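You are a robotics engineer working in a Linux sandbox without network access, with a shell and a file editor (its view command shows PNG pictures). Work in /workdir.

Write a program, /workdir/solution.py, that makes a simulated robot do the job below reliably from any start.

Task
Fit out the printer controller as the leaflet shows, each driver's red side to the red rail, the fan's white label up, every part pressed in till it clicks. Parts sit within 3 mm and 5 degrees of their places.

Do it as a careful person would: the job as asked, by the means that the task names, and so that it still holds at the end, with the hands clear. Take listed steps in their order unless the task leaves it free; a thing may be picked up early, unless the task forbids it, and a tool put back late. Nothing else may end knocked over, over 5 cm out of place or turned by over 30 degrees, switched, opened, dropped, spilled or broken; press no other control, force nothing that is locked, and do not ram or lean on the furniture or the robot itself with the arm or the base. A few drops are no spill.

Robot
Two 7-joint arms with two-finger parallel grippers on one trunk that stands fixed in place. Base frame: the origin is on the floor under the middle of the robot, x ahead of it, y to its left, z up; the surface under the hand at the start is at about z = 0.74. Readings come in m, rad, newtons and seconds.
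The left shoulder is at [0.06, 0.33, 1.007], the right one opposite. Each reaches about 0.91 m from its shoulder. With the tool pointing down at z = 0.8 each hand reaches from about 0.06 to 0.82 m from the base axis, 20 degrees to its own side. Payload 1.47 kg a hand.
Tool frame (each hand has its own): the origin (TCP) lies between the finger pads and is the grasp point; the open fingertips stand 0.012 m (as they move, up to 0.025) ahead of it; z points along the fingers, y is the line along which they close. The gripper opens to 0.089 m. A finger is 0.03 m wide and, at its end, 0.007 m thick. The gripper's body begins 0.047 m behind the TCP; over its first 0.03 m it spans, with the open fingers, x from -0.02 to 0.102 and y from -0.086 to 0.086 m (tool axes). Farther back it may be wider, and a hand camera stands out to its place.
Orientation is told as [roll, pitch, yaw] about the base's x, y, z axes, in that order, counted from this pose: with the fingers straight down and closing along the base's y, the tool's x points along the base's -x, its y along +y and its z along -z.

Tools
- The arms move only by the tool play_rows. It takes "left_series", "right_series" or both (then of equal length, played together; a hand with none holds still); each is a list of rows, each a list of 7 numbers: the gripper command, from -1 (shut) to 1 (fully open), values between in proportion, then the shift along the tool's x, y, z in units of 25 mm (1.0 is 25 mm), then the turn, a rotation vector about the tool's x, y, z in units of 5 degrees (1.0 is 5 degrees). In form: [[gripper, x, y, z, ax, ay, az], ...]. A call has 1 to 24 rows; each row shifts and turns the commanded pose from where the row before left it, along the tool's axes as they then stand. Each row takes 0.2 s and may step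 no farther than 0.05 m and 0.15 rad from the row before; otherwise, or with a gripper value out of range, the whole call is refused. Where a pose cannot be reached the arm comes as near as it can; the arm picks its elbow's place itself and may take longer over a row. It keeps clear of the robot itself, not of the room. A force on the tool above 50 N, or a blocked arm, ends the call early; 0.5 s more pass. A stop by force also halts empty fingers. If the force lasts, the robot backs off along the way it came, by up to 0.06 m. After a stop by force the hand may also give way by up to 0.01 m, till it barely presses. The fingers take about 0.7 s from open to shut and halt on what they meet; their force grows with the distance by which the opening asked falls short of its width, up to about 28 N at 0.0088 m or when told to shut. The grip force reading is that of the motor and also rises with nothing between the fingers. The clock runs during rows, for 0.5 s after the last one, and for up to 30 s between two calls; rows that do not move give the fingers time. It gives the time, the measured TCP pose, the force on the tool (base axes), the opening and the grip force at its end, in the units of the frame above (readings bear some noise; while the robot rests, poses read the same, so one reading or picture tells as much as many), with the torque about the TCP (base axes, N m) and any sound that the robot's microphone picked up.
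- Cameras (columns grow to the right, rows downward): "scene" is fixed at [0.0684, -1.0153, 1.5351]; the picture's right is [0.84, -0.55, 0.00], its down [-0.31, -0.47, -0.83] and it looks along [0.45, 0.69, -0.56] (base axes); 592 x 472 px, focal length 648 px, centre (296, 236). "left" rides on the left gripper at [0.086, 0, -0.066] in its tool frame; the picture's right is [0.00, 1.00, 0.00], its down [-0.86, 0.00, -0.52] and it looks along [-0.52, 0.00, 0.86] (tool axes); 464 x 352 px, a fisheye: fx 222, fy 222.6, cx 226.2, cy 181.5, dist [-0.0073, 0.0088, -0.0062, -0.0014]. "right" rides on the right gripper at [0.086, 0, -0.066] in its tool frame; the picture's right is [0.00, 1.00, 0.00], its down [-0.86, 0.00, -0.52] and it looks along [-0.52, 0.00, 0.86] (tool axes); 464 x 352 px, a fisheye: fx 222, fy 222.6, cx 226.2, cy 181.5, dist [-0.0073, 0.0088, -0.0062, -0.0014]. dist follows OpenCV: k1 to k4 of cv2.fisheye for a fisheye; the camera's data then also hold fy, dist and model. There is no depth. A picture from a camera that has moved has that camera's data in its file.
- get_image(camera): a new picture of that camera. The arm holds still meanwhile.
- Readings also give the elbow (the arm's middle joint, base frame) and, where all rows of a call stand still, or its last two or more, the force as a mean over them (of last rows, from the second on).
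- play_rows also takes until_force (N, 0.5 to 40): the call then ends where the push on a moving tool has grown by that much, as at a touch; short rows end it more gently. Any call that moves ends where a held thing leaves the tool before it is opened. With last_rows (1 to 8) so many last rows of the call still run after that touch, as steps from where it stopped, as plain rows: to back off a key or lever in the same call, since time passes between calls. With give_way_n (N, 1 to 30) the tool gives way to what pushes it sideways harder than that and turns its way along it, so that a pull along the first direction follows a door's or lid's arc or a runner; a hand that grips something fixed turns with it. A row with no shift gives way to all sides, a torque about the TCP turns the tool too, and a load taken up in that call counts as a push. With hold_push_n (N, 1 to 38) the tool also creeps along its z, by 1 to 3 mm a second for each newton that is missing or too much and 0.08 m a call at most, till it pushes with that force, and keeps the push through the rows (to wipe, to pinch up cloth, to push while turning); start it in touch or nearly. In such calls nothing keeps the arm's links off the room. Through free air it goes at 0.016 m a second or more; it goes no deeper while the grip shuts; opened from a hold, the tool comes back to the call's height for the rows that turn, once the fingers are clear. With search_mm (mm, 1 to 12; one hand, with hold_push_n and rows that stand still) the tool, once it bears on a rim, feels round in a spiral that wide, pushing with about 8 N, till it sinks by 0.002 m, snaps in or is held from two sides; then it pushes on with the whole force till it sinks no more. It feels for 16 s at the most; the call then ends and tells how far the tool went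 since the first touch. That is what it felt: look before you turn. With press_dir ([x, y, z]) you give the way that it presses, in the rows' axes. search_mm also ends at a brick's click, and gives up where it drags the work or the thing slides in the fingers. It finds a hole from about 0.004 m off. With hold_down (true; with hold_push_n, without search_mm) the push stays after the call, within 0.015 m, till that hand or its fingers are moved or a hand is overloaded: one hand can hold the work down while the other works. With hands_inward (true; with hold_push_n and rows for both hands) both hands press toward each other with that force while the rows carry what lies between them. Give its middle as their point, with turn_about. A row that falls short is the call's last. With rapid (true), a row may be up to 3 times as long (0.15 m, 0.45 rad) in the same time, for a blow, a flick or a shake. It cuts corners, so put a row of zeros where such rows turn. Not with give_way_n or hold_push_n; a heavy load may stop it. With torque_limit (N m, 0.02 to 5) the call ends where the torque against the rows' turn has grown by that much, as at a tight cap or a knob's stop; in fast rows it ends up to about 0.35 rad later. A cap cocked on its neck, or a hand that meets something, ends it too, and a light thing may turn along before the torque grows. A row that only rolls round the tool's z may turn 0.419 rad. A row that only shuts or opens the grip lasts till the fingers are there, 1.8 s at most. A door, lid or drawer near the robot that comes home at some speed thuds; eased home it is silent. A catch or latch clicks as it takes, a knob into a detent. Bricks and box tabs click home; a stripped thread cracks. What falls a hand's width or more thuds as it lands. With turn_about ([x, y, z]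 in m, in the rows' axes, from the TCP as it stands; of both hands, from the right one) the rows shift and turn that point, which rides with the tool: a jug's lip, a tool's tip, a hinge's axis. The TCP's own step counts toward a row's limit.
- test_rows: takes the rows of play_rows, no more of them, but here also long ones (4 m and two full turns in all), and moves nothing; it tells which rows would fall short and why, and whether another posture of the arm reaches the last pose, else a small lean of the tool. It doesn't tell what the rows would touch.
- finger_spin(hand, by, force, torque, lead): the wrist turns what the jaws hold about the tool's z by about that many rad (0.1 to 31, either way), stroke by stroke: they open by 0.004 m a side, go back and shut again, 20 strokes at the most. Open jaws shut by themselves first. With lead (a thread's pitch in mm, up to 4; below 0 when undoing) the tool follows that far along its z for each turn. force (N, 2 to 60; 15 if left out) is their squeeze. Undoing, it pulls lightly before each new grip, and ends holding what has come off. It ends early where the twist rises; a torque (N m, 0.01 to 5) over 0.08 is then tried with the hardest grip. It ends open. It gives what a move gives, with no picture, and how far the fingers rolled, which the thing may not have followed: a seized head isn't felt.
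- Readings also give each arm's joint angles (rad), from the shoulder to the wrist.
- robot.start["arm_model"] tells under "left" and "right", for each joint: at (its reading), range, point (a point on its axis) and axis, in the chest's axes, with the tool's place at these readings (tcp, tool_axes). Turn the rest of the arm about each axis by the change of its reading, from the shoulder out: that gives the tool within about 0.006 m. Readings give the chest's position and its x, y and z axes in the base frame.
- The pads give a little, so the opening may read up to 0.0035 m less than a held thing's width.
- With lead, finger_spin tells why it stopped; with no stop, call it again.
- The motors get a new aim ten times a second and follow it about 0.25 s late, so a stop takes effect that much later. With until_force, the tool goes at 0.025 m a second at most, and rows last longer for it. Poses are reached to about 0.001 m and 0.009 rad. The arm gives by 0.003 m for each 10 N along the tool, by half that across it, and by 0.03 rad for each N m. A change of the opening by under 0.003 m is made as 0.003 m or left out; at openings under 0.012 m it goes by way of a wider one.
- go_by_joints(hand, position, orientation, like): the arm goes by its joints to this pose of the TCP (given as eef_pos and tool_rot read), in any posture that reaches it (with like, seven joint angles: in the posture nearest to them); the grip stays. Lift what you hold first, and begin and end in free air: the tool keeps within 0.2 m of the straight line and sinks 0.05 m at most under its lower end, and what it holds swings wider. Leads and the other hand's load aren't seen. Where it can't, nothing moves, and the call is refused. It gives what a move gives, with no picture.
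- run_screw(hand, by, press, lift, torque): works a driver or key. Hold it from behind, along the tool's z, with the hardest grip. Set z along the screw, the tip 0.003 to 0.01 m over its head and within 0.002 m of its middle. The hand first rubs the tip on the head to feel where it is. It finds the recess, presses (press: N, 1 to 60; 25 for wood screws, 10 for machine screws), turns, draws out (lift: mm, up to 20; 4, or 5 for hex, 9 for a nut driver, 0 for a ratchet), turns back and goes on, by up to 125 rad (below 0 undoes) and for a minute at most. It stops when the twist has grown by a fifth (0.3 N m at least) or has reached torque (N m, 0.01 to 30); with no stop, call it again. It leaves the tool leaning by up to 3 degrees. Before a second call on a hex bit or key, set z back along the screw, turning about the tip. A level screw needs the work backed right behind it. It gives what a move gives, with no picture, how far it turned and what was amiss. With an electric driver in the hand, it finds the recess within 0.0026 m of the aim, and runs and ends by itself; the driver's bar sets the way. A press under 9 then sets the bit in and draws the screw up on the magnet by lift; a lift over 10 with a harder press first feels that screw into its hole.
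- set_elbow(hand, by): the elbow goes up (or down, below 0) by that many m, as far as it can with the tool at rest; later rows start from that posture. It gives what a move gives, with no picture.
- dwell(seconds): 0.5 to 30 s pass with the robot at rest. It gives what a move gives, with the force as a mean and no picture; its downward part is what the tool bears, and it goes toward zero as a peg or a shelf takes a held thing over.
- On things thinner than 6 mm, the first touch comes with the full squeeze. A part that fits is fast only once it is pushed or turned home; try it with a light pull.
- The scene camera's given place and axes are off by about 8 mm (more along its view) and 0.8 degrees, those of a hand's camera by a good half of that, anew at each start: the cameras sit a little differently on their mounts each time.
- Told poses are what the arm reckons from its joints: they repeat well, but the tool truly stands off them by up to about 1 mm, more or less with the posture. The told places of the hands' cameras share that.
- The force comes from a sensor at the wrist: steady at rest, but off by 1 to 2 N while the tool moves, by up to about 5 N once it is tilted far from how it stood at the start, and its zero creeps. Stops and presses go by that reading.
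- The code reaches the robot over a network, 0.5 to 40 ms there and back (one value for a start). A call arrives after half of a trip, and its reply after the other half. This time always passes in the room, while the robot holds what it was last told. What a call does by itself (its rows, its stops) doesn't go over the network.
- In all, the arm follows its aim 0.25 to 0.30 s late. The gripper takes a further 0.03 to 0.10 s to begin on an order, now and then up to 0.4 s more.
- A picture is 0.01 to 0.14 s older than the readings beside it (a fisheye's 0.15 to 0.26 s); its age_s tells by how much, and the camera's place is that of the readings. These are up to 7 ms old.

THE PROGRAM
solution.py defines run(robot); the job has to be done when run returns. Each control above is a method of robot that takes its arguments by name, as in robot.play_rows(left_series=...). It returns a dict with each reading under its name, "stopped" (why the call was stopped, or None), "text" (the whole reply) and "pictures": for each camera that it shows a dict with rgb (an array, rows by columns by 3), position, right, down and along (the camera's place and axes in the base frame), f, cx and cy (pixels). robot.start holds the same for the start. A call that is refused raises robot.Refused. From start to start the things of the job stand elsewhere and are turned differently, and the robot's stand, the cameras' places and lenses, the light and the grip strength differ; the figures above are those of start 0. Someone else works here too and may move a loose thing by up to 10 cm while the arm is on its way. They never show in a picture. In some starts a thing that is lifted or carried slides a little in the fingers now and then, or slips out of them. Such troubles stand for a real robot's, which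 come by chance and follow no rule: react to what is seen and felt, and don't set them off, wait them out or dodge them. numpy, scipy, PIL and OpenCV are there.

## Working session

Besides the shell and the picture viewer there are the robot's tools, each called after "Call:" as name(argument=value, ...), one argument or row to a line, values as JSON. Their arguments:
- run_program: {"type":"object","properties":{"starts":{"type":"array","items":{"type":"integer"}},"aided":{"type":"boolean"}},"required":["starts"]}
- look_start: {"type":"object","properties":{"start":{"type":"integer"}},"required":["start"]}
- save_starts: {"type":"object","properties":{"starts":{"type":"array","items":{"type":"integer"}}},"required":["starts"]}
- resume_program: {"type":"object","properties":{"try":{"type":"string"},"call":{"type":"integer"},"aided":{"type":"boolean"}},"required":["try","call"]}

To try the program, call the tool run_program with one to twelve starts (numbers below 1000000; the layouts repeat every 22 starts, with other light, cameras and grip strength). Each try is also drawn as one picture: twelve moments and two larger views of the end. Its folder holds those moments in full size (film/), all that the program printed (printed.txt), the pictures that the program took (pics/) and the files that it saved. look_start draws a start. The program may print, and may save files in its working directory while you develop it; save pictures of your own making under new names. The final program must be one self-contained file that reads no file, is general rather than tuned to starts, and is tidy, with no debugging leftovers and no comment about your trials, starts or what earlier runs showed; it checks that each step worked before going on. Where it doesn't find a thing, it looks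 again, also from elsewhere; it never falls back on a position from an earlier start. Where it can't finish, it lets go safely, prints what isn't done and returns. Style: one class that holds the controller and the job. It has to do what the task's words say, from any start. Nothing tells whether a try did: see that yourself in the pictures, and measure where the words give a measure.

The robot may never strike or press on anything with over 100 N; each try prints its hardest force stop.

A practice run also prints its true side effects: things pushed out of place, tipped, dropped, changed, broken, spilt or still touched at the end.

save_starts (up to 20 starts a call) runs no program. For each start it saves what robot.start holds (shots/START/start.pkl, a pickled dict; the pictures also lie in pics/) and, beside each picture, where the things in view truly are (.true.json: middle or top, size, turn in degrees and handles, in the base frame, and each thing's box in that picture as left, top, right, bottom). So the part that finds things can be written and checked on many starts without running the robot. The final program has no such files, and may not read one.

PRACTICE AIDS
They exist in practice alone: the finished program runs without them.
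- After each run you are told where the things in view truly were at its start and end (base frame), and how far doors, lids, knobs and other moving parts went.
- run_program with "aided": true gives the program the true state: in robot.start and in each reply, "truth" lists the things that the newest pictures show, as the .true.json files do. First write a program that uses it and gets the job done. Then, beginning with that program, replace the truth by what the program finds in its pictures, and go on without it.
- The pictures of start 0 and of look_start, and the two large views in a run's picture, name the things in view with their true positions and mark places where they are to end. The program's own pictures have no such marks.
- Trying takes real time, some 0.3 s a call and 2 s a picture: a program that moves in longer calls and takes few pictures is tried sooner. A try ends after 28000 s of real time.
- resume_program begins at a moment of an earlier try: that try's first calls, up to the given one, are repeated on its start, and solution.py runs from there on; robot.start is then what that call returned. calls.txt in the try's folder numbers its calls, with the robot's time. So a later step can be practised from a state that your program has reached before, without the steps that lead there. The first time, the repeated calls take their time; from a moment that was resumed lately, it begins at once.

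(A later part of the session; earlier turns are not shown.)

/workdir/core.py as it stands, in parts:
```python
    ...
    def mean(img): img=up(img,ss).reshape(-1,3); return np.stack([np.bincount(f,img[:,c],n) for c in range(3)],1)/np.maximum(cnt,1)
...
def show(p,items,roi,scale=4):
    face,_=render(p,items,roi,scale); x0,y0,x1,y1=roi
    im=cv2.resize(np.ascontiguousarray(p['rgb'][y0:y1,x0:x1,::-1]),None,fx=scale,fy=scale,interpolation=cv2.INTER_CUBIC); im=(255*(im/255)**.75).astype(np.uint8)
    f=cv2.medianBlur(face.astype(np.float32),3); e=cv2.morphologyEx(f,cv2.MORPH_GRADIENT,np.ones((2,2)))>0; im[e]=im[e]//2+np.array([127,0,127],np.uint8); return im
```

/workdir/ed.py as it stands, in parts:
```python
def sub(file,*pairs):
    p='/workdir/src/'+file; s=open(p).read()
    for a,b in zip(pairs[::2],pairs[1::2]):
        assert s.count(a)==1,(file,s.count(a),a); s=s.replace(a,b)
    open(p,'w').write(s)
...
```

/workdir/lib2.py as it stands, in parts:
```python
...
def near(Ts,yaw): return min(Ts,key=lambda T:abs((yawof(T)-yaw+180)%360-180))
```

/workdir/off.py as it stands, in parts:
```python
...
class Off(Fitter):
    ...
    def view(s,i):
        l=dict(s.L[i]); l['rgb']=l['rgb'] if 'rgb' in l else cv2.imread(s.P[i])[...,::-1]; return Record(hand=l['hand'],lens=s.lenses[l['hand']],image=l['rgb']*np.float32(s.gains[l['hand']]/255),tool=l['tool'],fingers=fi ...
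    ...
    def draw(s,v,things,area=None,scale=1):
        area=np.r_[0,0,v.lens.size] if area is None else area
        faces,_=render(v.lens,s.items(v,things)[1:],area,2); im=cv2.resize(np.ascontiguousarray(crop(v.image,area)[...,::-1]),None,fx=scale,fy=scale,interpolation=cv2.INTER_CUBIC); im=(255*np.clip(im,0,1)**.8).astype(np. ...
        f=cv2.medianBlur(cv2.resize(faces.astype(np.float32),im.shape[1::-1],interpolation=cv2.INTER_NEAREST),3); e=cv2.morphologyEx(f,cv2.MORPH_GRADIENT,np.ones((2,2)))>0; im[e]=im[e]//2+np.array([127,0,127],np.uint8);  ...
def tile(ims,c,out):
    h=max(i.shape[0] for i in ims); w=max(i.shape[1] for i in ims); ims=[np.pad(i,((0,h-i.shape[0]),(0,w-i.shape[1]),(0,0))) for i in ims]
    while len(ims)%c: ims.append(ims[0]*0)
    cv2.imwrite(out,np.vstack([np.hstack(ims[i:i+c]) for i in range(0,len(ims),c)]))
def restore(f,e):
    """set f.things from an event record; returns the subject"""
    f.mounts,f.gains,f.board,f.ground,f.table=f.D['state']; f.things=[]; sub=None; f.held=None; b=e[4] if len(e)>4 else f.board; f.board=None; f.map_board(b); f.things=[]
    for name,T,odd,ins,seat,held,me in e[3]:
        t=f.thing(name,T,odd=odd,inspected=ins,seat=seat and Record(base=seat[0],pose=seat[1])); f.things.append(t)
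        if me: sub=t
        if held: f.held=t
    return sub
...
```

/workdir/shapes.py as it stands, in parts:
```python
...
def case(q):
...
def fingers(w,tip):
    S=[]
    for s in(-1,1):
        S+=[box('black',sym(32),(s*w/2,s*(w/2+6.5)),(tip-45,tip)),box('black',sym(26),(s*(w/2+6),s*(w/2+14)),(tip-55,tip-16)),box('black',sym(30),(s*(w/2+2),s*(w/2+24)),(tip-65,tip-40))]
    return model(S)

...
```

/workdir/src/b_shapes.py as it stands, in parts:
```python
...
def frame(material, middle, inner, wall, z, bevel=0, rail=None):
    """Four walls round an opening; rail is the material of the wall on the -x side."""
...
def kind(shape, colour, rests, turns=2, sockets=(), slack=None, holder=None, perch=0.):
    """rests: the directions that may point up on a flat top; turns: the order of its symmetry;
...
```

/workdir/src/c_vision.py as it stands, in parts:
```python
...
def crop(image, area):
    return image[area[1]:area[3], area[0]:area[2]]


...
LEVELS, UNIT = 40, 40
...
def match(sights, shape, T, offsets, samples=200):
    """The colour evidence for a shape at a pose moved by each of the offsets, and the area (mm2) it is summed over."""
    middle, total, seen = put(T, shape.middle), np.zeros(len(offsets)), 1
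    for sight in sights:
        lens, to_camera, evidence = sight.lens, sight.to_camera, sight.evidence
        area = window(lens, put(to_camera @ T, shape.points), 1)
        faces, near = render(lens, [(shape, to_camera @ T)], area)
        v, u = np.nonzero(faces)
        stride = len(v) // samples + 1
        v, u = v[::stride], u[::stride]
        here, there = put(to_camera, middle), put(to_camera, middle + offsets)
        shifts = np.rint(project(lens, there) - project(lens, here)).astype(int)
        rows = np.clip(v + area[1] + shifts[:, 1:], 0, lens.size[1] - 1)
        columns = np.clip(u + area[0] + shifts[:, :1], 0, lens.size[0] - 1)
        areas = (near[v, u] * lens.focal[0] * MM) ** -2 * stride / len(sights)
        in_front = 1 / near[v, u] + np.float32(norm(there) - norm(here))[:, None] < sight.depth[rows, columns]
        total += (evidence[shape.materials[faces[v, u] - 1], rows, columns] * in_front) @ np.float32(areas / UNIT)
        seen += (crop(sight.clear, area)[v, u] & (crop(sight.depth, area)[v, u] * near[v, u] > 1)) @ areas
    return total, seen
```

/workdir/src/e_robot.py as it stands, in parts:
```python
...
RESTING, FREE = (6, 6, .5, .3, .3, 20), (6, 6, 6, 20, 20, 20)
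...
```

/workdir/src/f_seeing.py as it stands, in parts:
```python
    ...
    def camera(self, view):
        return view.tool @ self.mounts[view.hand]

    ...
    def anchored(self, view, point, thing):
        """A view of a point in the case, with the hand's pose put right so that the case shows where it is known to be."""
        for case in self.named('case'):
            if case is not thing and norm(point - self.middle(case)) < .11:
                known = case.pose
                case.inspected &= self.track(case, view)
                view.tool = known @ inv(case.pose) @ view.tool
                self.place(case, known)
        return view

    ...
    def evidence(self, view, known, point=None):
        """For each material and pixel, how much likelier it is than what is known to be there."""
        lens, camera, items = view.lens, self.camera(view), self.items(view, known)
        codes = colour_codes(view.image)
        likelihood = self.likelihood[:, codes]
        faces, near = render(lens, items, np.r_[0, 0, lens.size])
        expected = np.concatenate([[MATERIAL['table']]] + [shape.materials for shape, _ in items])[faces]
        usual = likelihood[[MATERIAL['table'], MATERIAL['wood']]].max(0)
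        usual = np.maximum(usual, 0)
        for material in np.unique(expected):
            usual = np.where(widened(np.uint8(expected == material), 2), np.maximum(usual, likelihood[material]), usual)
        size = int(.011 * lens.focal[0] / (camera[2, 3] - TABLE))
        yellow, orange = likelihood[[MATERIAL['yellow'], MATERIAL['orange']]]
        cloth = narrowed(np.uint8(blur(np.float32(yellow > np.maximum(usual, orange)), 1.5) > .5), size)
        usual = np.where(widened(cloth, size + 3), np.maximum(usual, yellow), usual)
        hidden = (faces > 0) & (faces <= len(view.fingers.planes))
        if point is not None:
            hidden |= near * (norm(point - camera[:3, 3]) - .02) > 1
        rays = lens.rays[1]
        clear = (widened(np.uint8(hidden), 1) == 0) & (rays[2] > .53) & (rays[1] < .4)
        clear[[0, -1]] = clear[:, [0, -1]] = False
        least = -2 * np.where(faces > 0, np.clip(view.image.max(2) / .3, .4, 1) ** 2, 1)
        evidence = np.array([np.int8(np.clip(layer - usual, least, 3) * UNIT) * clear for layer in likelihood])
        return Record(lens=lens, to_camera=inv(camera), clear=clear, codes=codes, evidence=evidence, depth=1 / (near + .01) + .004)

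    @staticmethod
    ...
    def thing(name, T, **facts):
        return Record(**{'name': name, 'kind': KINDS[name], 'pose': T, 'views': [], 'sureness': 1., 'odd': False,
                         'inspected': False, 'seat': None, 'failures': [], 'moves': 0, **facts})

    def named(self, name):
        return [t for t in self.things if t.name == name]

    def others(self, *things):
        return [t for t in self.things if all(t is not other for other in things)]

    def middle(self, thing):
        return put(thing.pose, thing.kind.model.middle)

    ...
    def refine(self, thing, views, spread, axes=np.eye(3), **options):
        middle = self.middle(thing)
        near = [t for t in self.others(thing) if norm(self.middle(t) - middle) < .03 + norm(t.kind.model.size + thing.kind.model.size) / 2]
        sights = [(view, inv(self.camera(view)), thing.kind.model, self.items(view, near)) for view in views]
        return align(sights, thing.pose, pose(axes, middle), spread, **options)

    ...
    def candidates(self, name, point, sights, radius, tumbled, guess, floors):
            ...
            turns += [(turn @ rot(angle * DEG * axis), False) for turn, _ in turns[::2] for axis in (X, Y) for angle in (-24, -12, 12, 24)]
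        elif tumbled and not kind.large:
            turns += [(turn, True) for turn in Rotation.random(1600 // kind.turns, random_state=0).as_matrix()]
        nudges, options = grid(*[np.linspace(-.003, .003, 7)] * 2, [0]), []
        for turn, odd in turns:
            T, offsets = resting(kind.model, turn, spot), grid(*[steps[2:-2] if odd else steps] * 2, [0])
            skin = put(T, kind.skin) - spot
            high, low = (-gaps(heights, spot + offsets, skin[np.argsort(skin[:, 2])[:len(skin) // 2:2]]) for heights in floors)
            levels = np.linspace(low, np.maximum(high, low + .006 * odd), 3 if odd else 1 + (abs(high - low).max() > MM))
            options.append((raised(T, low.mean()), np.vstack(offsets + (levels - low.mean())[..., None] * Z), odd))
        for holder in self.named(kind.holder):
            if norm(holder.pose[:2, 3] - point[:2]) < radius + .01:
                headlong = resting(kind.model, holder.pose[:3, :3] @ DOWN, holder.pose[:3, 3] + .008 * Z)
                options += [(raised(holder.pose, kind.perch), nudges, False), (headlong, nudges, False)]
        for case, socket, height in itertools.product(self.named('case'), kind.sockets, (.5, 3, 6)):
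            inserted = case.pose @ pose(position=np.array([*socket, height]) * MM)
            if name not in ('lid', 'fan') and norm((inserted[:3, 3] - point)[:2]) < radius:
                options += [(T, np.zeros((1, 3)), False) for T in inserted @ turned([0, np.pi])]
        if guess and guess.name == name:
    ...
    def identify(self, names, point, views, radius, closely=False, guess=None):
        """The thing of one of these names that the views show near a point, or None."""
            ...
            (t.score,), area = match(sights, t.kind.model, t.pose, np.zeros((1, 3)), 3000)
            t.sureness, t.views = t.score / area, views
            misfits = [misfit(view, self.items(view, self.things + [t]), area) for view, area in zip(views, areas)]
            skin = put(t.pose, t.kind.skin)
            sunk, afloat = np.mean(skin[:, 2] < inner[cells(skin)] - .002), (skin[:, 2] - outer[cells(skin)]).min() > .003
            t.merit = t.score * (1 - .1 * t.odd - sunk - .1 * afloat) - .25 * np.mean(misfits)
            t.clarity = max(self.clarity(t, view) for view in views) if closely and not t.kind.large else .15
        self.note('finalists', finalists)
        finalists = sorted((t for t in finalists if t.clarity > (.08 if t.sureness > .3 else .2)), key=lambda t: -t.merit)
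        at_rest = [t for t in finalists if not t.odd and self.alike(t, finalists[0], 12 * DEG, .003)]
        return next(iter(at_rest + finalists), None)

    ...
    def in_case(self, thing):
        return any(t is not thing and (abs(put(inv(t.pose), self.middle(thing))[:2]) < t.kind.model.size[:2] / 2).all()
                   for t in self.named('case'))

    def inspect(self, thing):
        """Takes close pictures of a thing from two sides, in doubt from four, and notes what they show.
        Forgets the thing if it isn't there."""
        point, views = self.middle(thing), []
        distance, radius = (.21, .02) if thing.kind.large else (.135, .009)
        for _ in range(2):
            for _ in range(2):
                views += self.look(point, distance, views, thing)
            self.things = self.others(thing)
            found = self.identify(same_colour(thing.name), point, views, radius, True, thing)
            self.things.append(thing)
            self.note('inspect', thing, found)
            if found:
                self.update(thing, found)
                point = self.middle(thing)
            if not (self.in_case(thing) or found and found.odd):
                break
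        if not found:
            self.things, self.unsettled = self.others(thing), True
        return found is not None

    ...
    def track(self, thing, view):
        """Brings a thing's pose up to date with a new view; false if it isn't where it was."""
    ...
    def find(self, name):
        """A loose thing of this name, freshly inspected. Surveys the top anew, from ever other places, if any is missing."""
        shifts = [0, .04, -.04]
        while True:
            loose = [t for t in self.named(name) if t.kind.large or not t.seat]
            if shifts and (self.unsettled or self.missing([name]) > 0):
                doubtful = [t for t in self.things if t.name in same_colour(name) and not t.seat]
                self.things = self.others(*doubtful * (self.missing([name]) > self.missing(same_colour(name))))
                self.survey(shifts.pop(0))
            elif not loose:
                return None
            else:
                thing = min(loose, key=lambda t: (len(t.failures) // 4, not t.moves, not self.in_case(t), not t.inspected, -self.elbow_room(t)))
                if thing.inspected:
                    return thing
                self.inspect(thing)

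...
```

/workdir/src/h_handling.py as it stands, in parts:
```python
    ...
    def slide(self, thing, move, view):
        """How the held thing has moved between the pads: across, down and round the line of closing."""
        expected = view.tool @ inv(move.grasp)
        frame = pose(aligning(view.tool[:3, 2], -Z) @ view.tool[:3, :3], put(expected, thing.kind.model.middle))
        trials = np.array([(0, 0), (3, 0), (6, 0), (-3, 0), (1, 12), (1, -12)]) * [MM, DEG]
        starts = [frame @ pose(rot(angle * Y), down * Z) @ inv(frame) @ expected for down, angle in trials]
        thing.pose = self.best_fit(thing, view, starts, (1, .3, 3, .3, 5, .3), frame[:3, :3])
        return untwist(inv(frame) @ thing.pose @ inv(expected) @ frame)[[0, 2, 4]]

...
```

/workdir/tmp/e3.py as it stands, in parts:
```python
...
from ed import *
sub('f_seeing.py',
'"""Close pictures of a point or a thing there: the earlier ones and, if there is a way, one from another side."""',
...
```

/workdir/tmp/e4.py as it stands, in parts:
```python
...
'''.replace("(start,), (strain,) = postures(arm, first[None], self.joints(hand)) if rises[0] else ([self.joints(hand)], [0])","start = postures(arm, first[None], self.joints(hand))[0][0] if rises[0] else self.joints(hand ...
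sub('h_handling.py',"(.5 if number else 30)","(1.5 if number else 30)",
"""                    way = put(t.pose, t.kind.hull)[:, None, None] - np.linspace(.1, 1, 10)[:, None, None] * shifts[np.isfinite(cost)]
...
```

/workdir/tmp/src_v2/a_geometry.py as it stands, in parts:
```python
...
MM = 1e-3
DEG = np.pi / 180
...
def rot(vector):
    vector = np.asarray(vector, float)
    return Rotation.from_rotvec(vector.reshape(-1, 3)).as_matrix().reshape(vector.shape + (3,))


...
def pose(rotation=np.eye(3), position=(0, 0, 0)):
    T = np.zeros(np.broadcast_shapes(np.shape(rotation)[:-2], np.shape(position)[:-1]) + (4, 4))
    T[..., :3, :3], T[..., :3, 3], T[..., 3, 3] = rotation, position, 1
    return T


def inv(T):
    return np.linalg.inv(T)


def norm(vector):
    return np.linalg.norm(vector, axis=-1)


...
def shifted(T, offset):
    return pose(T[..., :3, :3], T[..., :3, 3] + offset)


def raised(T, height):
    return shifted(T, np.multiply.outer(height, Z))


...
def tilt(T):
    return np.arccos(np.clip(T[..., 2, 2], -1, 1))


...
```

```bash
cd /workdir; cat tpi.py; cat src/dev_tail.py src/dev_drop.py; cat off.py; cat ed.py; cat two.sh; cat env.sh
```

```text
from off import *
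FINGER_EDGE=np.r_[np.c_[np.linspace(-15,15,16),np.zeros(16)],grid([-15,15],np.arange(-2,-25,-2.5))]
RIB_EDGE=np.r_[np.c_[np.linspace(-7.6,7.6,7),np.full(7,-12)],grid([-7.6,7.6],[-15,-18,-21,-24])]
def pinch_scores(trials, points, middle, maps):
    yaw, pitch, across, aside, opening, closed = trials.T
    turns = np.float32(rot(np.outer(yaw * DEG, Z)) @ rot(np.outer(pitch * DEG, Y)) @ DOWN)
    outline=[]
    for edge, sideways in ((FINGER_EDGE, np.linspace(closed / 2, opening / 2 + 7, 6, axis=1)), (RIB_EDGE, opening[:, None] / 2 + [10, 14])):
        y = np.c_[sideways, -sideways][:, :, None]
        outline.append(np.stack(np.broadcast_arrays(edge[:, 0], y, edge[:, 1]), -1).reshape(len(trials), -1, 3))
    tips = np.c_[across, aside, 0 * across][:, None]
    world = middle + np.float32(np.hstack(outline) + tips) @ turns.transpose(0, 2, 1) * MM
    index, results = cells(world), []
    for heights in maps:
        lift = np.maximum((heights[index] - world[..., 2]).max(1) / MM + .2, -8)
        x, y, z = (points @ turns - tips - lift[:, None, None] * turns[:, 2:]).transpose(2, 0, 1)
        depth = np.clip(np.minimum(15 - abs(x), -z - .5), -1, 4)
        high, low = np.where(depth > .5, y, -99).max(1), np.where(depth > .5, y, 99).min(1)
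        bite = np.min([np.where(s * (y - side[:, None]) > -2 - .1*(high-low)[:,None], depth, 0).max(1) for s, side in ((1, high), (-1, low))], 0)
        slack = opening / 2 - np.where(depth > -1, abs(y), 0).max(1)
        score = bite + 4 * np.maximum(depth, 0).mean(1) ** .5 - 2 * np.maximum(2 - slack, 0) - np.maximum(closed + 1.5 - np.maximum(high - low,0), 0) - .08 * np.maximum(high - low,0) - .02 * opening- (pitch/50)**2
        results.append((score, lift, high - low, bite, slack))
    return (results[0][0]+results[1][0])/2, results
def pinches(thing, heights, rounds=8):
    rng, middle = np.random.default_rng(0), put(thing.pose, thing.kind.model.middle)
    points = np.float32((put(thing.pose, shell(thing.kind.model.corners[:, [0, 7]].transpose(0, 2, 1) / MM,2)) - middle) / MM)
    n=6000
    yaw=rng.uniform(0,180,n); ext=points[:,:2]@np.array([-np.sin(yaw*DEG),np.cos(yaw*DEG)]); w=np.ptp(ext,axis=0); aside=rng.normal(0,2,n)
    trials=np.c_[yaw,rng.uniform(-55,55,n),rng.uniform(-18,18,n),(ext.max(0)+ext.min(0))/2+aside,w+4+2*abs(aside),w*rng.uniform(.3,.9,n)]
    maps=heights,widened(heights,1)
    ev=lambda t:np.concatenate([pinch_scores(c,points,middle,maps)[0] for c in np.array_split(t,len(t)//500+1)])
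    sc=ev(trials); keep=np.argsort(-sc)[:60]; trials,sc=trials[keep],sc[keep]
    for r in range(rounds):
        new=trials[:,None]+rng.normal(0,1,(len(trials),20,6))*[4,5,2,1,1.2,1.5]*.8**r
        new[...,1]=np.clip(new[...,1],-58,58); new[...,4]=np.maximum(new[...,4],12.5); new[...,5]=np.clip(new[...,5],0,new[...,4]); new[:,0]=trials
        s=ev(new.reshape(-1,6)).reshape(len(trials),-1); trials,sc=new[np.arange(len(trials)),s.argmax(1)],s.max(1)
    o=np.argsort(-sc); return trials[o],pinch_scores(trials[o],points,middle,maps)
CASES=((154,185),(155,135),(155,190),(156,180),(157,160),(160,125),(162,165),(163,185),(164,180),(166,156),(168,168),(165,272))
if __name__=='__main__':
  for n,pic in CASES:
    f=Off('runs/019_start%d/log.pkl'%n); f.note=lambda *a:None
    e=[e for e in f.D['ev'] if e[0]=='plan' and e[2]>=pic][0]; t=restore(f,e); c=f.named('case')[0]; t0=time.time()
    T,(sc,res)=pinches(t,f.heights(t)); yaw=np.arctan2(*c.pose[1::-1,0])/DEG
    print(n,t.name,'%.1fs'%(time.time()-t0),'score %.1f'%sc[0],np.round(T[0]-[yaw,0,0,0,0,0]),*['| w%.0f bite %.1f slack %.1f'%(r[2][0],r[3][0],r[4][0]) for r in res],'  5th %.1f'%sc[5])


import pickle,time,traceback,resource
np.set_printoptions(suppress=True,linewidth=200,precision=1)
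def eul(T): return (Rotation.from_matrix(T[:3,:3]@DOWN).as_euler('ZYX')/DEG).round().astype(int)
class Dev(Fitter):
    def __init__(s,robot):
        super().__init__(robot); s.out=open('log.txt','w'); s.log=[]; s.n=0; s.tr=[]; s.fin=''; s.ev=[]; s.p=[]
    def say(s,*a): print('[%d/%d]'%(s.n,len(s.log)),*a,flush=True,file=s.out)
    def err(s,t):
        c=[k for k in s.tr if 'size' in k and t.name.split()[-1].replace('module','wifi') in k['name'].replace('lid fan','fan')]
        if not c: return ''
        k=min(c,key=lambda k:norm(k['centre']-s.middle(t))); return 'TRUE%s t%d'%((s.middle(t)-k['centre'])*1e3,k['tilt'])
    def d(s,t): return 'None' if t is None else '%s%s@%s t%d s%.1f %s'%(t.name,'(odd)' if t.odd else '',(s.middle(t)*1e3).round().astype(int),tilt(t.pose)/DEG,t.sureness,s.err(t))
    def note(s,w,*a):
        mm=lambda T:untwist(T)/np.repeat([MM,DEG],3)
        if w=='travel': return
        elif w=='finalists': s.fin=' '.join('%s%d:t%d:c%d'%('o'*t.odd,t.merit-max(k.merit for k in a[0]),tilt(t.pose)/DEG,100*t.clarity) for t in sorted(a[0],key=lambda t:-t.merit))
        elif w=='inspect': s.say('inspect',s.d(a[1]) if a[1] else a[0].name+' NOT FOUND at %s'%(s.middle(a[0])*1e3).round(),'|',s.fin[:60])
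        elif w=='track': s.say('  track',s.d(a[0]),'moved',(s.middle(a[0])-put(a[1],a[0].kind.model.middle))*1e3,rotvec(a[0].pose@inv(a[1]))/DEG,'s%.1f a%d'%a[2:4],'c%.2f'%s.clarity(a[0],a[4]))
        elif w=='track lost': s.say('  TRACK LOST',s.d(a[0]),'s%.1f a%d'%a[2:4],'c%.2f'%s.clarity(a[0],a[4]))
        elif w=='survey': s.say('survey',*['\n     '+s.d(t) for t in s.things[6:]])
        elif w=='plan':
            t,m=a; s.say(' plan',t.name,'NONE' if m is None else '%s w%.0f %s>%s t%d gap%.1f %s c%.1f'%(m.hand,m.width,eul(t.pose@m.grasp),eul(m.end@m.grasp)[:2],tilt(m.end)/DEG,m.gap*1e3,'ROUGH' if m.rough else 'SEAT' if m.seat else 'holder' if m.base else (m.end[:2,3]*1e3).round(),m.cost))
        elif w in('lower','drag'): s.say(' ',w,(s.tool(a[0])-a[1])[:3,3]*1e3,rotvec(s.tool(a[0])@inv(a[1]))/DEG,'F',np.array(s.reading[a[0]+'_force']),'stop' if s.reading['stopped'] else '','w%.1f'%s.width(a[0])); s.goal=a[1]
        elif w=='press': s.say('  press',a[1],(s.tool(a[0])-s.goal)[:3,3]*1e3,rotvec(s.tool(a[0])@inv(s.goal))/DEG,'F',np.array(s.reading[a[0]+'_force']),'CLICK' if s.clicked else '')
        elif w=='gripped': s.say('  gripped %.1f want %.1f'%(s.width(a[0]),a[1].width))
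        elif w=='set down': s.say('  set down',s.d(a[1]),'ok' if a[0].inspected else 'UNSURE',(s.middle(a[1])-put(a[2],a[0].kind.model.middle))*1e3 if a[1] else '',s.fin)
        elif w=='slide': s.say('  slide',a[1]/[MM,MM,DEG],s.err(a[0]))
        elif w=='confirm': s.say('  confirm',s.d(a[0]),'off',mm(inv(a[1].pose)@a[0].pose),'s%.1f c%.2f'%a[2:],'yaw',[(k['yaw'],k['tilt']) for k in s.tr if 'size' in k and norm(k['centre']-s.middle(a[0]))<.005],round(np.arctan2(*a[0].pose[1::-1,0])/DEG))
        elif w=='case': s.say('case shift',a[0]*1e3,[t.name for t in a[1]])
        elif w=='dropped': s.say('DROPPED',a[0].name)
        else: s.say(w.upper(),*a)
        if w=='inspect' and a[1]: s.update(*a)
        if w in('track','inspect','slide','confirm','set down','survey','plan','track lost'): s.ev.append((w,s.n,len(s.log),[(t.name,t.pose,t.odd,t.inspected,t.seat and (t.seat.base,t.seat.pose),t is s.held,t is a[0] if a else False) for t in s.things],s.board))
    def set_aside(s,thing,move): s.say('SET ASIDE',thing.name,'w%.1f'%s.width(move.hand)); return super().set_aside(thing,move)
    def overview(s,shift=0.): s.say('OVERVIEW'); return super().overview(shift)
    def call(s,control,**k):
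        s.n+=1; ok=super().call(control,**k)
        if s.reading.get('heard') and s.reading['heard']!='snap': s.say('   HEARD',s.reading['heard'])
        if ok is False and 'as much as was asked' not in s.reading['stopped']: s.say('   STOP',control,s.reading['stopped'][:150])
        return ok
    def travel(s,hand,target):
        ok=super().travel(hand,target)
        if not ok: s.say('   TRAVEL FAILED',hand,target[:3,3]*1e3,eul(target),'at',s.tool(hand)[:3,3]*1e3,eul(s.tool(hand)))
        return ok
    def snap(s,hand):
        r=s.robot.get_image(camera=hand); p=r['pictures'][hand]; s.n+=1
        s.log.append(dict(hand=hand,tool=s.tool(hand),width=s.width(hand),tag=None,truth=r.get('truth')))
        s.tr=(s.tr if len(s.log)<9 else [])+(r.get('truth') or [])
        return Record(hand=hand,lens=s.lenses[hand],image=p['rgb']*np.float32(s.gains[hand]/255),tool=s.tool(hand),fingers=finger_model(s.width(hand)))
def run(robot):
    t0=time.time(); f=Dev(robot)
    try: f.run()
    except Exception as e: open('trace.txt','w').write(traceback.format_exc()); print('Traceback',repr(e),[x.lineno for x in traceback.extract_tb(e.__traceback__)])
    finally:
        print('calls',f.n,'pics',len(f.log),'cpu %.0f'%time.process_time(),'clock',f.reading['clock'],'MB',resource.getrusage(0).ru_maxrss//1024,'real %.0f'%(time.time()-t0))
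        st={k:v for k,v in robot.start.items() if k!='text'}; pickle.dump(dict(start=st,log=f.log,ev=f.ev,state=(f.mounts,f.gains,f.board,f.ground,f.table)),open('log.pkl','wb'))
class GiveUp(Exception): pass
Plain=Dev
class Dev(Plain):
    def run(s):
        s.rng=np.random.default_rng(int(abs(s.joints('left')).sum()*1e5)+int(s.robot.start['pictures']['left']['rgb'].sum()))
        jobs=[(name,socket) for name in PARTS for socket in KINDS[name].sockets]
        P={'blue driver':.25,'yellow driver':.45,'plug':.5,'red fuse':1,'blue fuse':1,'wifi module':1,'lid':.5,'fan':.5}; failed=[]
        for i,job in enumerate(jobs):
            if failed and job[0]=='lid': break
            s.quota=int(s.rng.random()<P[job[0]]); s.count=0; s.job=job[0]
            try: ok=s.fit(*job,jobs[i:])
            except GiveUp: ok=False
            if ok: s.note('fitted',*job)
            else: s.say('GAVE UP',*job); failed.append(job[0])
        for hand in SIDE: s.park(hand)
        print('Not fitted: '+str(failed) if failed else 'All parts are fitted.')
    def transfer(s,thing,seat):
        s.count+=1
        if s.count>13: raise GiveUp
        return super().transfer(thing,seat)
    def deliver(s,thing,move):
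        if not(move.seat and s.quota): return super().deliver(thing,move)
        s.quota-=1; hand=move.hand; big=thing.name in('lid','fan')
        aim=put(move.base.pose,np.r_[s.rng.uniform(-1,1,2)*([.025,.025] if big else [.07,.042]),0])
        step=rot(s.rng.uniform(0,6.3)*Z)@X*s.rng.uniform(0,.02)
        target=move.end@move.grasp; target=shifted(target,(aim-target[:3,3])*[1,1,0]-2*step+Z*s.rng.uniform(.035,.05 if big else .075))
        if s.hover(hand,target,0):
            d=list(s.tool(hand)[:3,:3].T@step/.025)+[0,0,0]; g=min(1,(move.width+14)/44.5-1)
            s.call('play_rows',**{hand+'_series':[[-1]+d]+[[g]+d]*4}); s.grip(hand,0)
            s.say('DRILL',thing.name,put(inv(move.base.pose),aim)*1e3)
        return False
import pickle,time,glob,sys,os
SRC=sorted(f[:-3] for f in os.listdir('/workdir/src') if f[1]=='_')
def load_src(names=None): return ''.join(open('/workdir/src/%s.py'%n).read() for n in (names.split() if names else SRC))
open('/tmp/prog_%d.py'%os.getpid(),'w').write(load_src()); exec(compile(load_src(),'/tmp/prog_%d.py'%os.getpid(),'exec'))
np.set_printoptions(suppress=True,linewidth=190,precision=2)
def logfile(n): return sorted(glob.glob('/workdir/runs/*_start%d/log.pkl'%n))[0]
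class Off(Fitter):
    def __init__(s,n):
        s.D=D=pickle.load(open(logfile(n) if isinstance(n,int) else n,'rb')); super().__init__(Record(start=D['start'])); s.L=D['log']; s.P=sorted(glob.glob(os.path.dirname(logfile(n) if isinstance(n,int) else n)+'/pics/*.png'),key=lambda p:int(os.path.basename(p).split('_')[0]))[3:]
    def view(s,i):
        l=dict(s.L[i]); l['rgb']=l['rgb'] if 'rgb' in l else cv2.imread(s.P[i])[...,::-1]; return Record(hand=l['hand'],lens=s.lenses[l['hand']],image=l['rgb']*np.float32(s.gains[l['hand']]/255),tool=l['tool'],fingers=finger_model(l['width']))
    def overview(s,shift=0): s.V=[s.view(i) for i in range(8)]; return s.V
    def truth(s,ids=range(8)): return list({(t['name'],tuple(t['centre'])):t for i in ids for t in s.L[i]['truth']}.values())
    def note(s,*a): print(*a)
    def draw(s,v,things,area=None,scale=1):
        area=np.r_[0,0,v.lens.size] if area is None else area
        faces,_=render(v.lens,s.items(v,things)[1:],area,2); im=cv2.resize(np.ascontiguousarray(crop(v.image,area)[...,::-1]),None,fx=scale,fy=scale,interpolation=cv2.INTER_CUBIC); im=(255*np.clip(im,0,1)**.8).astype(np.uint8)
        f=cv2.medianBlur(cv2.resize(faces.astype(np.float32),im.shape[1::-1],interpolation=cv2.INTER_NEAREST),3); e=cv2.morphologyEx(f,cv2.MORPH_GRADIENT,np.ones((2,2)))>0; im[e]=im[e]//2+np.array([127,0,127],np.uint8); return im
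def tile(ims,c,out):
    h=max(i.shape[0] for i in ims); w=max(i.shape[1] for i in ims); ims=[np.pad(i,((0,h-i.shape[0]),(0,w-i.shape[1]),(0,0))) for i in ims]
    while len(ims)%c: ims.append(ims[0]*0)
    cv2.imwrite(out,np.vstack([np.hstack(ims[i:i+c]) for i in range(0,len(ims),c)]))
def restore(f,e):
    """set f.things from an event record; returns the subject"""
    f.mounts,f.gains,f.board,f.ground,f.table=f.D['state']; f.things=[]; sub=None; f.held=None; b=e[4] if len(e)>4 else f.board; f.board=None; f.map_board(b); f.things=[]
    for name,T,odd,ins,seat,held,me in e[3]:
        t=f.thing(name,T,odd=odd,inspected=ins,seat=seat and Record(base=seat[0],pose=seat[1])); f.things.append(t)
        if me: sub=t
        if held: f.held=t
    return sub
def seat_of(f,name):
    n=sum(bool(t.seat) for t in f.named(name)); base,h=('lid',LID_TOP) if name=='fan' else ('case',CASE_RIM if name=='lid' else .5)
    return Record(base=base,pose=pose(position=np.array([*KINDS[name].sockets[n],h])*MM))
def sub(file,*pairs):
    p='/workdir/src/'+file; s=open(p).read()
    for a,b in zip(pairs[::2],pairs[1::2]):
        assert s.count(a)==1,(file,s.count(a),a); s=s.replace(a,b)
    open(p,'w').write(s)
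def method(file,name,new):
    import re
    p='/workdir/src/'+file; s=open(p).read()
    m=re.search(r'^    def %s\(.*?(?=^\n    (def |@|# ---)|^\n\n|\Z)'%name,s,re.S|re.M); assert m,name
    open(p,'w').write(s[:m.start()]+new.lstrip('\n')+s[m.end():])
#!/bin/bash
# two.sh script.py args... : splits args over two processes
. ./env.sh; s=$1; shift; n=$(( ($#+1)/2 )); python $s "${@:1:$n}" > tmp/a.txt 2>&1 & python $s "${@:$((n+1))}" > tmp/b.txt 2>&1; wait; cat tmp/a.txt tmp/b.txt
export OMP_NUM_THREADS=1 OPENBLAS_NUM_THREADS=1 PYTHONPATH=/workdir:$PYTHONPATH
```

```bash
cd /workdir; . ./env.sh; rm -rf tmp/src_v3; cp -r src tmp/src_v3; cat ti4.py; cat show.py; cat rep.py; cat drill.py; grep -n -A28 "DRILL lid" runs/019_start172/log.txt | cut -c1-170 | head -50
```

```text
from off import *
# re-run the close identifications of a logged run:  ti4.py RUN_startN[:picindex,...]
for a in sys.argv[1:]:
    a,*only=a.split(':'); only=[int(k) for k in only[0].split(',')] if only else None
    f=Off('runs/%s/log.pkl'%a); fin=[]
    f.note=lambda w,*k: fin.__setitem__(slice(None),k[0]) if w=='finalists' else None
    seen=set()
    for e in f.D['ev']:
        if e[0]!='inspect' or only and e[2] not in only: continue
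        t=restore(f,e)
        if t is None: continue
        key=(t.name,*np.round(f.middle(t)/.004))
        if key in seen and not only: continue
        seen.add(key)
        views=[f.view(i) for i in range(e[2]-int(os.environ.get('NV',2)),e[2])]; tr=[k for k in f.L[e[2]-1]['truth']+f.L[e[2]-2]['truth'] if 'size' in k and t.name.split()[-1].replace('module','wifi') in k['name'].replace('lid fan','fan')]
        if not tr: continue
        k=min(tr,key=lambda k:norm(k['centre']-f.middle(t))); f.things=f.others(t); t0=time.time()
        r=f.identify(same_colour(t.name),f.middle(t),views,.02 if t.kind.large else .009,True,None)
        bad=r is None or norm(f.middle(r)-k['centre'])>.002 or abs(tilt(r.pose)/DEG-k['tilt'])>7
        if bad or only or r.clarity<.15: print(a,e[2],t.name,'old',(f.middle(t)-k['centre'])*1e3,'t%d/%d'%(tilt(t.pose)/DEG,k['tilt']),'new',r and ((f.middle(r)-k['centre'])*1e3,r.odd,'t%d s%.1f c%.2f'%(tilt(r.pose)/DEG,r.sureness,r.clarity)),'%.0fs'%(time.time()-t0),flush=True)
    print(a,len(seen),'checked')
from off import *
# show.py logfile out idx... : crops round the thing nearest the picture centre with the recorded poses drawn
f=Off(sys.argv[1]+'/log.pkl'); f.mounts,f.gains,f.board,f.ground,f.table=f.D['state']
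ims=[]
for a in sys.argv[2:]:
    i,name=a.split(':'); i=int(i); v=f.view(i)
    c=[k for k in f.L[i]['truth'] if 'size' in k and name in k['name']]; cam=inv(f.camera(v))
    k=min(c,key=lambda k:norm(project(v.lens,put(cam,k['centre']))-[226,170])); p=project(v.lens,put(cam,k['centre'])).astype(int)
    r=int(os.environ.get('R',40)); p=np.clip(p,r,v.lens.size-r); area=np.r_[p-r,p+r]
    im=f.draw(v,[],area,320//(2*r)); cv2.putText(im,a,(2,12),0,.45,(255,255,255)); ims.append(im)
tile(ims,4,'tmp/show.png')
# rep.py NNN : one line per try plus its anomalies
import sys,glob,re
for d in sorted(glob.glob('/workdir/runs/%s_*'%sys.argv[1] if sys.argv[1]!='m' else '/workdir/tmp/mock_*')):
    T=open(d+'/log.txt').read()+open(d+'/printed.txt').read(); L=T.splitlines(); n=int(d.split('start')[1])
    c=lambda w:len(re.findall(w,T))
    print(d.split('/')[-1],'L%d'%(n%22),'fitted',c('FITTED'),*['%s:%d'%(k,c(w)) for k,w in dict(grips='gripped',drill='DRILL',rough='ROUGH',gaveup='GAVE UP',drop='DROPPED',aside='SET ASIDE',lost='TRACK LOST',notfound='NOT FOUND',none=' NONE',over='OVERVIEW',refused='REFUSED',tfail='TRAVEL FAILED',stop='STOP',noclick='press 38.*\\] $|press 38[^C\n]*\n',case='case shift',err='Traceback').items() if c(w)],'|',L[-1][:70],'|',L[-2][:60] if 'Not' in L[-2] else '')
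# drill.py NNN : one line per drop with what followed until the job ended
import sys,glob,re
for d in sorted(glob.glob('/workdir/runs/%s_*'%sys.argv[1])):
    cur=None
    for l in open(d+'/log.txt'):
        w=l.split(None,1)[1].strip() if l.startswith('[') else ''
        if w.startswith('DROPPED'):
            if cur is None: cur='%s %s %s:'%(d[-3:],l.split()[0],w[8:])
            else: cur+=' DROP'
        elif cur:
            if w.startswith('inspect') and 'case' not in w[:13]:
                m=re.search(r't(\d+) s\S+ TRUE\[(.*?)\] t(\d+)',w); cur+=' ?' if not m else ' i%s%.0f'%('o'*('(odd)' in w),sum(float(x)**2 for x in m[2].split())**.5)
            elif w.startswith('plan'): cur+=' N' if 'NONE' in w else ' R' if 'ROUGH' in w else ''
            elif w.startswith('gripped'): cur+=' g(%.0f/%.0f)'%tuple(map(float,re.findall(r'[\d.]+',w)))
            elif w.startswith('TRACK LOST'): cur+=' L'
            elif w.startswith('OVERVIEW'): cur+=' O'
            elif w.startswith('SET ASIDE'): cur+=' A'
            elif w.startswith(('FITTED','GAVE UP')): print('OK  ' if w[0]=='F' else 'FAIL',re.sub(r'( N)+',' N',cur)[:170]); cur=None
711:[1782/276] DRILL lid [-13.8  -2.8   0. ]
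712-[1782/276] SET ASIDE lid w0.0
713-[1782/276] DROPPED lid
714-[1788/277]   TRACK LOST case@[544 -94 750] t0 s1.6 TRUE[ 1.5  2.7 -0.3] t0 s-1.7 a15785 c-0.13
715-[1791/278]   TRACK LOST case@[543 -98 749] t0 s1.6 TRUE[ 0.3 -0.7 -1.1] t0 s-1.8 a11127 c-0.04
716-[1794/279]   TRACK LOST case@[543 -96 751] t0 s1.6 TRUE[-0.4  0.7  0.6] t0 s-1.8 a14049 c-0.01
717-[1797/280]   TRACK LOST case@[541 -92 749] t0 s1.6 TRUE[-2.   4.5 -0.8] t0 s-1.4 a14093 c0.10
718-[1797/280] inspect lid@[544 -79 774] t1 s2.1 TRUE[  1.8   1.5 -17. ] t7 | 0:t1:c15 -10974:t23:c15 -11644:t25:c15 -11901:t0:c15 -13139:
719-[1806/282]   track case@[542 -96 750] t0 s1.6 TRUE[-0.6  1.2 -0.3] t0 moved [-1.   0.7  0. ] [-0.  -0.  -0.9] s1.3 a2729 c0.11
720-[1806/282] inspect lid@[543 -80 776] t2 s2.1 TRUE[  1.2   0.9 -14.7] t7 | 0:t2:c15 -7950:t24:c15 -9482:t0:c15 -10246:t24:c15 -11609:t0
721-[1806/282] inspect case NOT FOUND at [543. -96. 750.] | 0:t2:c15 -7950:t24:c15 -9482:t0:c15 -10246:t24:c15 -11609:t0
722-[1806/282] OVERVIEW
723-[1848/292] inspect case NOT FOUND at [ 560. -158.  757.] | 
724-[1848/292] survey 
725-     plug@[522 -34 762] t0 s2.8 TRUE[-0.1  0.6 -0.7] t0 
726-     plug@[519 -61 762] t0 s2.6 TRUE[-0.5  0.8 -0.9] t0 
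727-     plug@[517 -88 762] t0 s2.6 TRUE[-0.   0.9 -1.2] t0 
728-     red fuse@[ 512 -118  760] t0 s2.9 TRUE[ 0.3  0.2 -1.3] t0 
729-     blue fuse@[ 509 -151  759] t0 s2.3 TRUE[ 0.2  0.3 -1.6] t0 
730-     wifi module@[ 536 -148  764] t0 s1.8 TRUE[ 0.6  0.9 -0.9] t1 
731-     lid@[543 -80 776] t2 s2.1 TRUE[  1.2   0.9 -14.7] t7 
732-     plug holder@[ 784 -272  756] t0 s1.0  
733-     plug holder@[ 784 -322  756] t0 s1.0  
734-     plug holder@[ 784 -372  756] t0 s1.0  
735-     fuse holder@[654  -7 756] t0 s1.0  
736-     fuse holder@[654  43 756] t0 s1.0  
737-     wifi holder@[654  98 756] t0 s1.0 
738-[1848/292] OVERVIEW
739-[1890/302] inspect case NOT FOUND at [ 545. -161.  757.] | 
```

```bash
cd /workdir; . ./env.sh; cat > tmp/e1.py <<'EOF'
from ed import *
sub('c_vision.py',
"""        areas = (near[v, u] * lens.focal[0] * MM) ** -2 * stride / len(sights)
""","""        patch = (sight.distance / (lens.focal[0] * MM)) ** 2 * stride / len(sights)
""",
"""        total += (evidence[shape.materials[faces[v, u] - 1], rows, columns] * in_front) @ np.float32(areas / UNIT)
        seen += (crop(sight.clear, area)[v, u] & (crop(sight.depth, area)[v, u] * near[v, u] > 1)) @ areas
""","""        total += (evidence[shape.materials[faces[v, u] - 1], rows, columns] * in_front).sum(1) * patch / UNIT
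        seen += (crop(sight.clear, area)[v, u] & (crop(sight.depth, area)[v, u] * near[v, u] > 1)).sum() * patch
""")
sub('f_seeing.py',
"""        hidden = (faces > 0) & (faces <= len(view.fingers.planes))
        if point is not None:
            hidden |= near * (norm(point - camera[:3, 3]) - .02) > 1
""","""        distance = 0 if point is None else norm(point - camera[:3, 3])
        hidden = (faces > 0) & (faces <= len(view.fingers.planes)) | (near * (distance - .02) > 1)
""",
"""        return Record(lens=lens, to_camera=inv(camera), clear=clear, codes=codes, evidence=evidence, depth=1 / (near + .01) + .004)
""","""        return Record(lens=lens, to_camera=inv(camera), clear=clear, codes=codes, evidence=evidence, distance=distance,
                      depth=1 / (near + .01) + .004)
""",
"""            levels = np.linspace(low, np.maximum(high, low + .006 * odd), 3 if odd else 1 + (abs(high - low).max() > MM))
            options.append((raised(T, low.mean()), np.vstack(offsets + (levels - low.mean())[..., None] * Z), odd))
""","""            count = 3 if odd else 1 + int(np.ceil(abs(high - low).max() / .01 - .1))
            levels = np.linspace(low, np.maximum(high, low + .006 * odd), count)
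            for group in levels[:, None] if kind.large else [levels]:
                options.append((raised(T, group.mean()), np.vstack(offsets + (group - group.mean())[..., None] * Z), odd))
""",
"""            if case is not thing and norm(point - self.middle(case)) < .11:
                known = case.pose
                case.inspected &= self.track(case, view)
""","""            if not (thing and thing.kind.large or self.covered(case)) and norm(point - self.middle(case)) < .11:
                known = case.pose
                self.track(case, view)
""",
"""    def inspect(self, thing):
""","""    def covered(self, thing):
        return thing.name == 'case' and any(self.in_case(lid) for lid in self.named('lid') if lid is not self.held)

    def inspect(self, thing):
""",
"""                if thing.inspected:
                    return thing
""","""                if thing.inspected or self.covered(thing):
                    return thing
""",
"t.clarity > (.08 if t.sureness > .3 else .2)","t.clarity > (.11 if t.sureness > .3 else .2)",
)
sub('h_handling.py',
"""        trials = np.array([(0, 0), (3, 0), (6, 0), (-3, 0), (1, 12), (1, -12)]) * [MM, DEG]
        starts = [frame @ pose(rot(angle * Y), down * Z) @ inv(frame) @ expected for down, angle in trials]
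""","""        starts = [shifted(expected, down * MM * frame[:3, 2]) for down in (0, 3, 6, -3)]
""")
EOF
python tmp/e1.py; NV=2 python ti4.py 019_start172:280,282 2>&1 | cut -c1-200; NV=4 python ti4.py 019_start172:280 | cut -c1-200
```

```text
019_start172 280 lid old [  1.83   1.52 -17.01] t1/7 new (array([ 1.04, -0.45,  0.03]), False, 't8 s2.1 c0.15') 9s
019_start172 282 lid old [  1.16   0.87 -14.74] t2/7 new (array([-0.46, -2.81, -3.55]), False, 't3 s2.1 c0.15') 9s
019_start172 282 case old [ 0.35  0.53 -0.3 ] t0/0 new None 0s
019_start172 3 checked
019_start172 280 lid old [  1.83   1.52 -17.01] t1/7 new (array([-0.42, -2.77, -2.79]), False, 't1 s2.1 c0.15') 20s
019_start172 1 checked
```

```bash
cd /workdir; . ./env.sh; cat > tmp/tl.py <<'EOF'
from off import *
f=Off('runs/019_start172/log.pkl'); fin=[]
f.note=lambda w,*k: fin.__setitem__(slice(None),k[0]) if w=='finalists' else None
e=[e for e in f.D['ev'] if e[0]=='inspect' and e[2]==282][0]; t=restore(f,e); f.things=f.others(t)
views=[f.view(i) for i in (280,281)]
k=[k for k in f.L[281]['truth'] if 'size' in k and k['name'].endswith('lid')][0]
r=f.identify(['lid'],f.middle(t),views,.02,True,None)
for x in fin: print(x.merit,x.score,tilt(x.pose)/DEG,(f.middle(x)-k['centre'])*1e3)
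ims=[f.draw(v,[r],None,1) for v in views]
for bl in ((2.5,2,1.5,1.2,1,.7,.7,.7),(6,6,4,4,3,2,1.5,1,.7,.7)):
    p=r.pose; t0=time.time(); r.pose=f.refine(r,views,FREE,blurs=bl); print(bl,tilt(r.pose)/DEG,(f.middle(r)-k['centre'])*1e3,time.time()-t0); q=r.pose; r.pose=p
r.pose=q; ims+=[f.draw(v,[r],None,1) for v in views]
tile(ims,2,'tmp/show.png')
EOF
python tmp/tl.py
```

```text
12575.976506408799 34407.426868627874 3.194913890982455 [-0.46 -2.81 -3.55]
1359.625914945027 27849.59588385823 11.702003185526216 [-1.4   4.19 -7.4 ]
-481.69761080471653 24791.353170445283 25.13043982550443 [ 0.64 -5.35 16.49]
-1738.7171118635197 24424.43579327457 23.957923621785355 [-11.2    7.35   3.16]
-4556.862653270513 21771.821777538353 23.856115647263504 [  7.75 -15.11   6.44]
(2.5, 2, 1.5, 1.2, 1, 0.7, 0.7, 0.7) 3.8553794707385722 [-0.84 -3.14 -3.36] 0.5933499336242676
(6, 6, 4, 4, 3, 2, 1.5, 1, 0.7, 0.7) 7.731558964915851 [-0.49  0.3  -1.9 ] 0.8816084861755371
```

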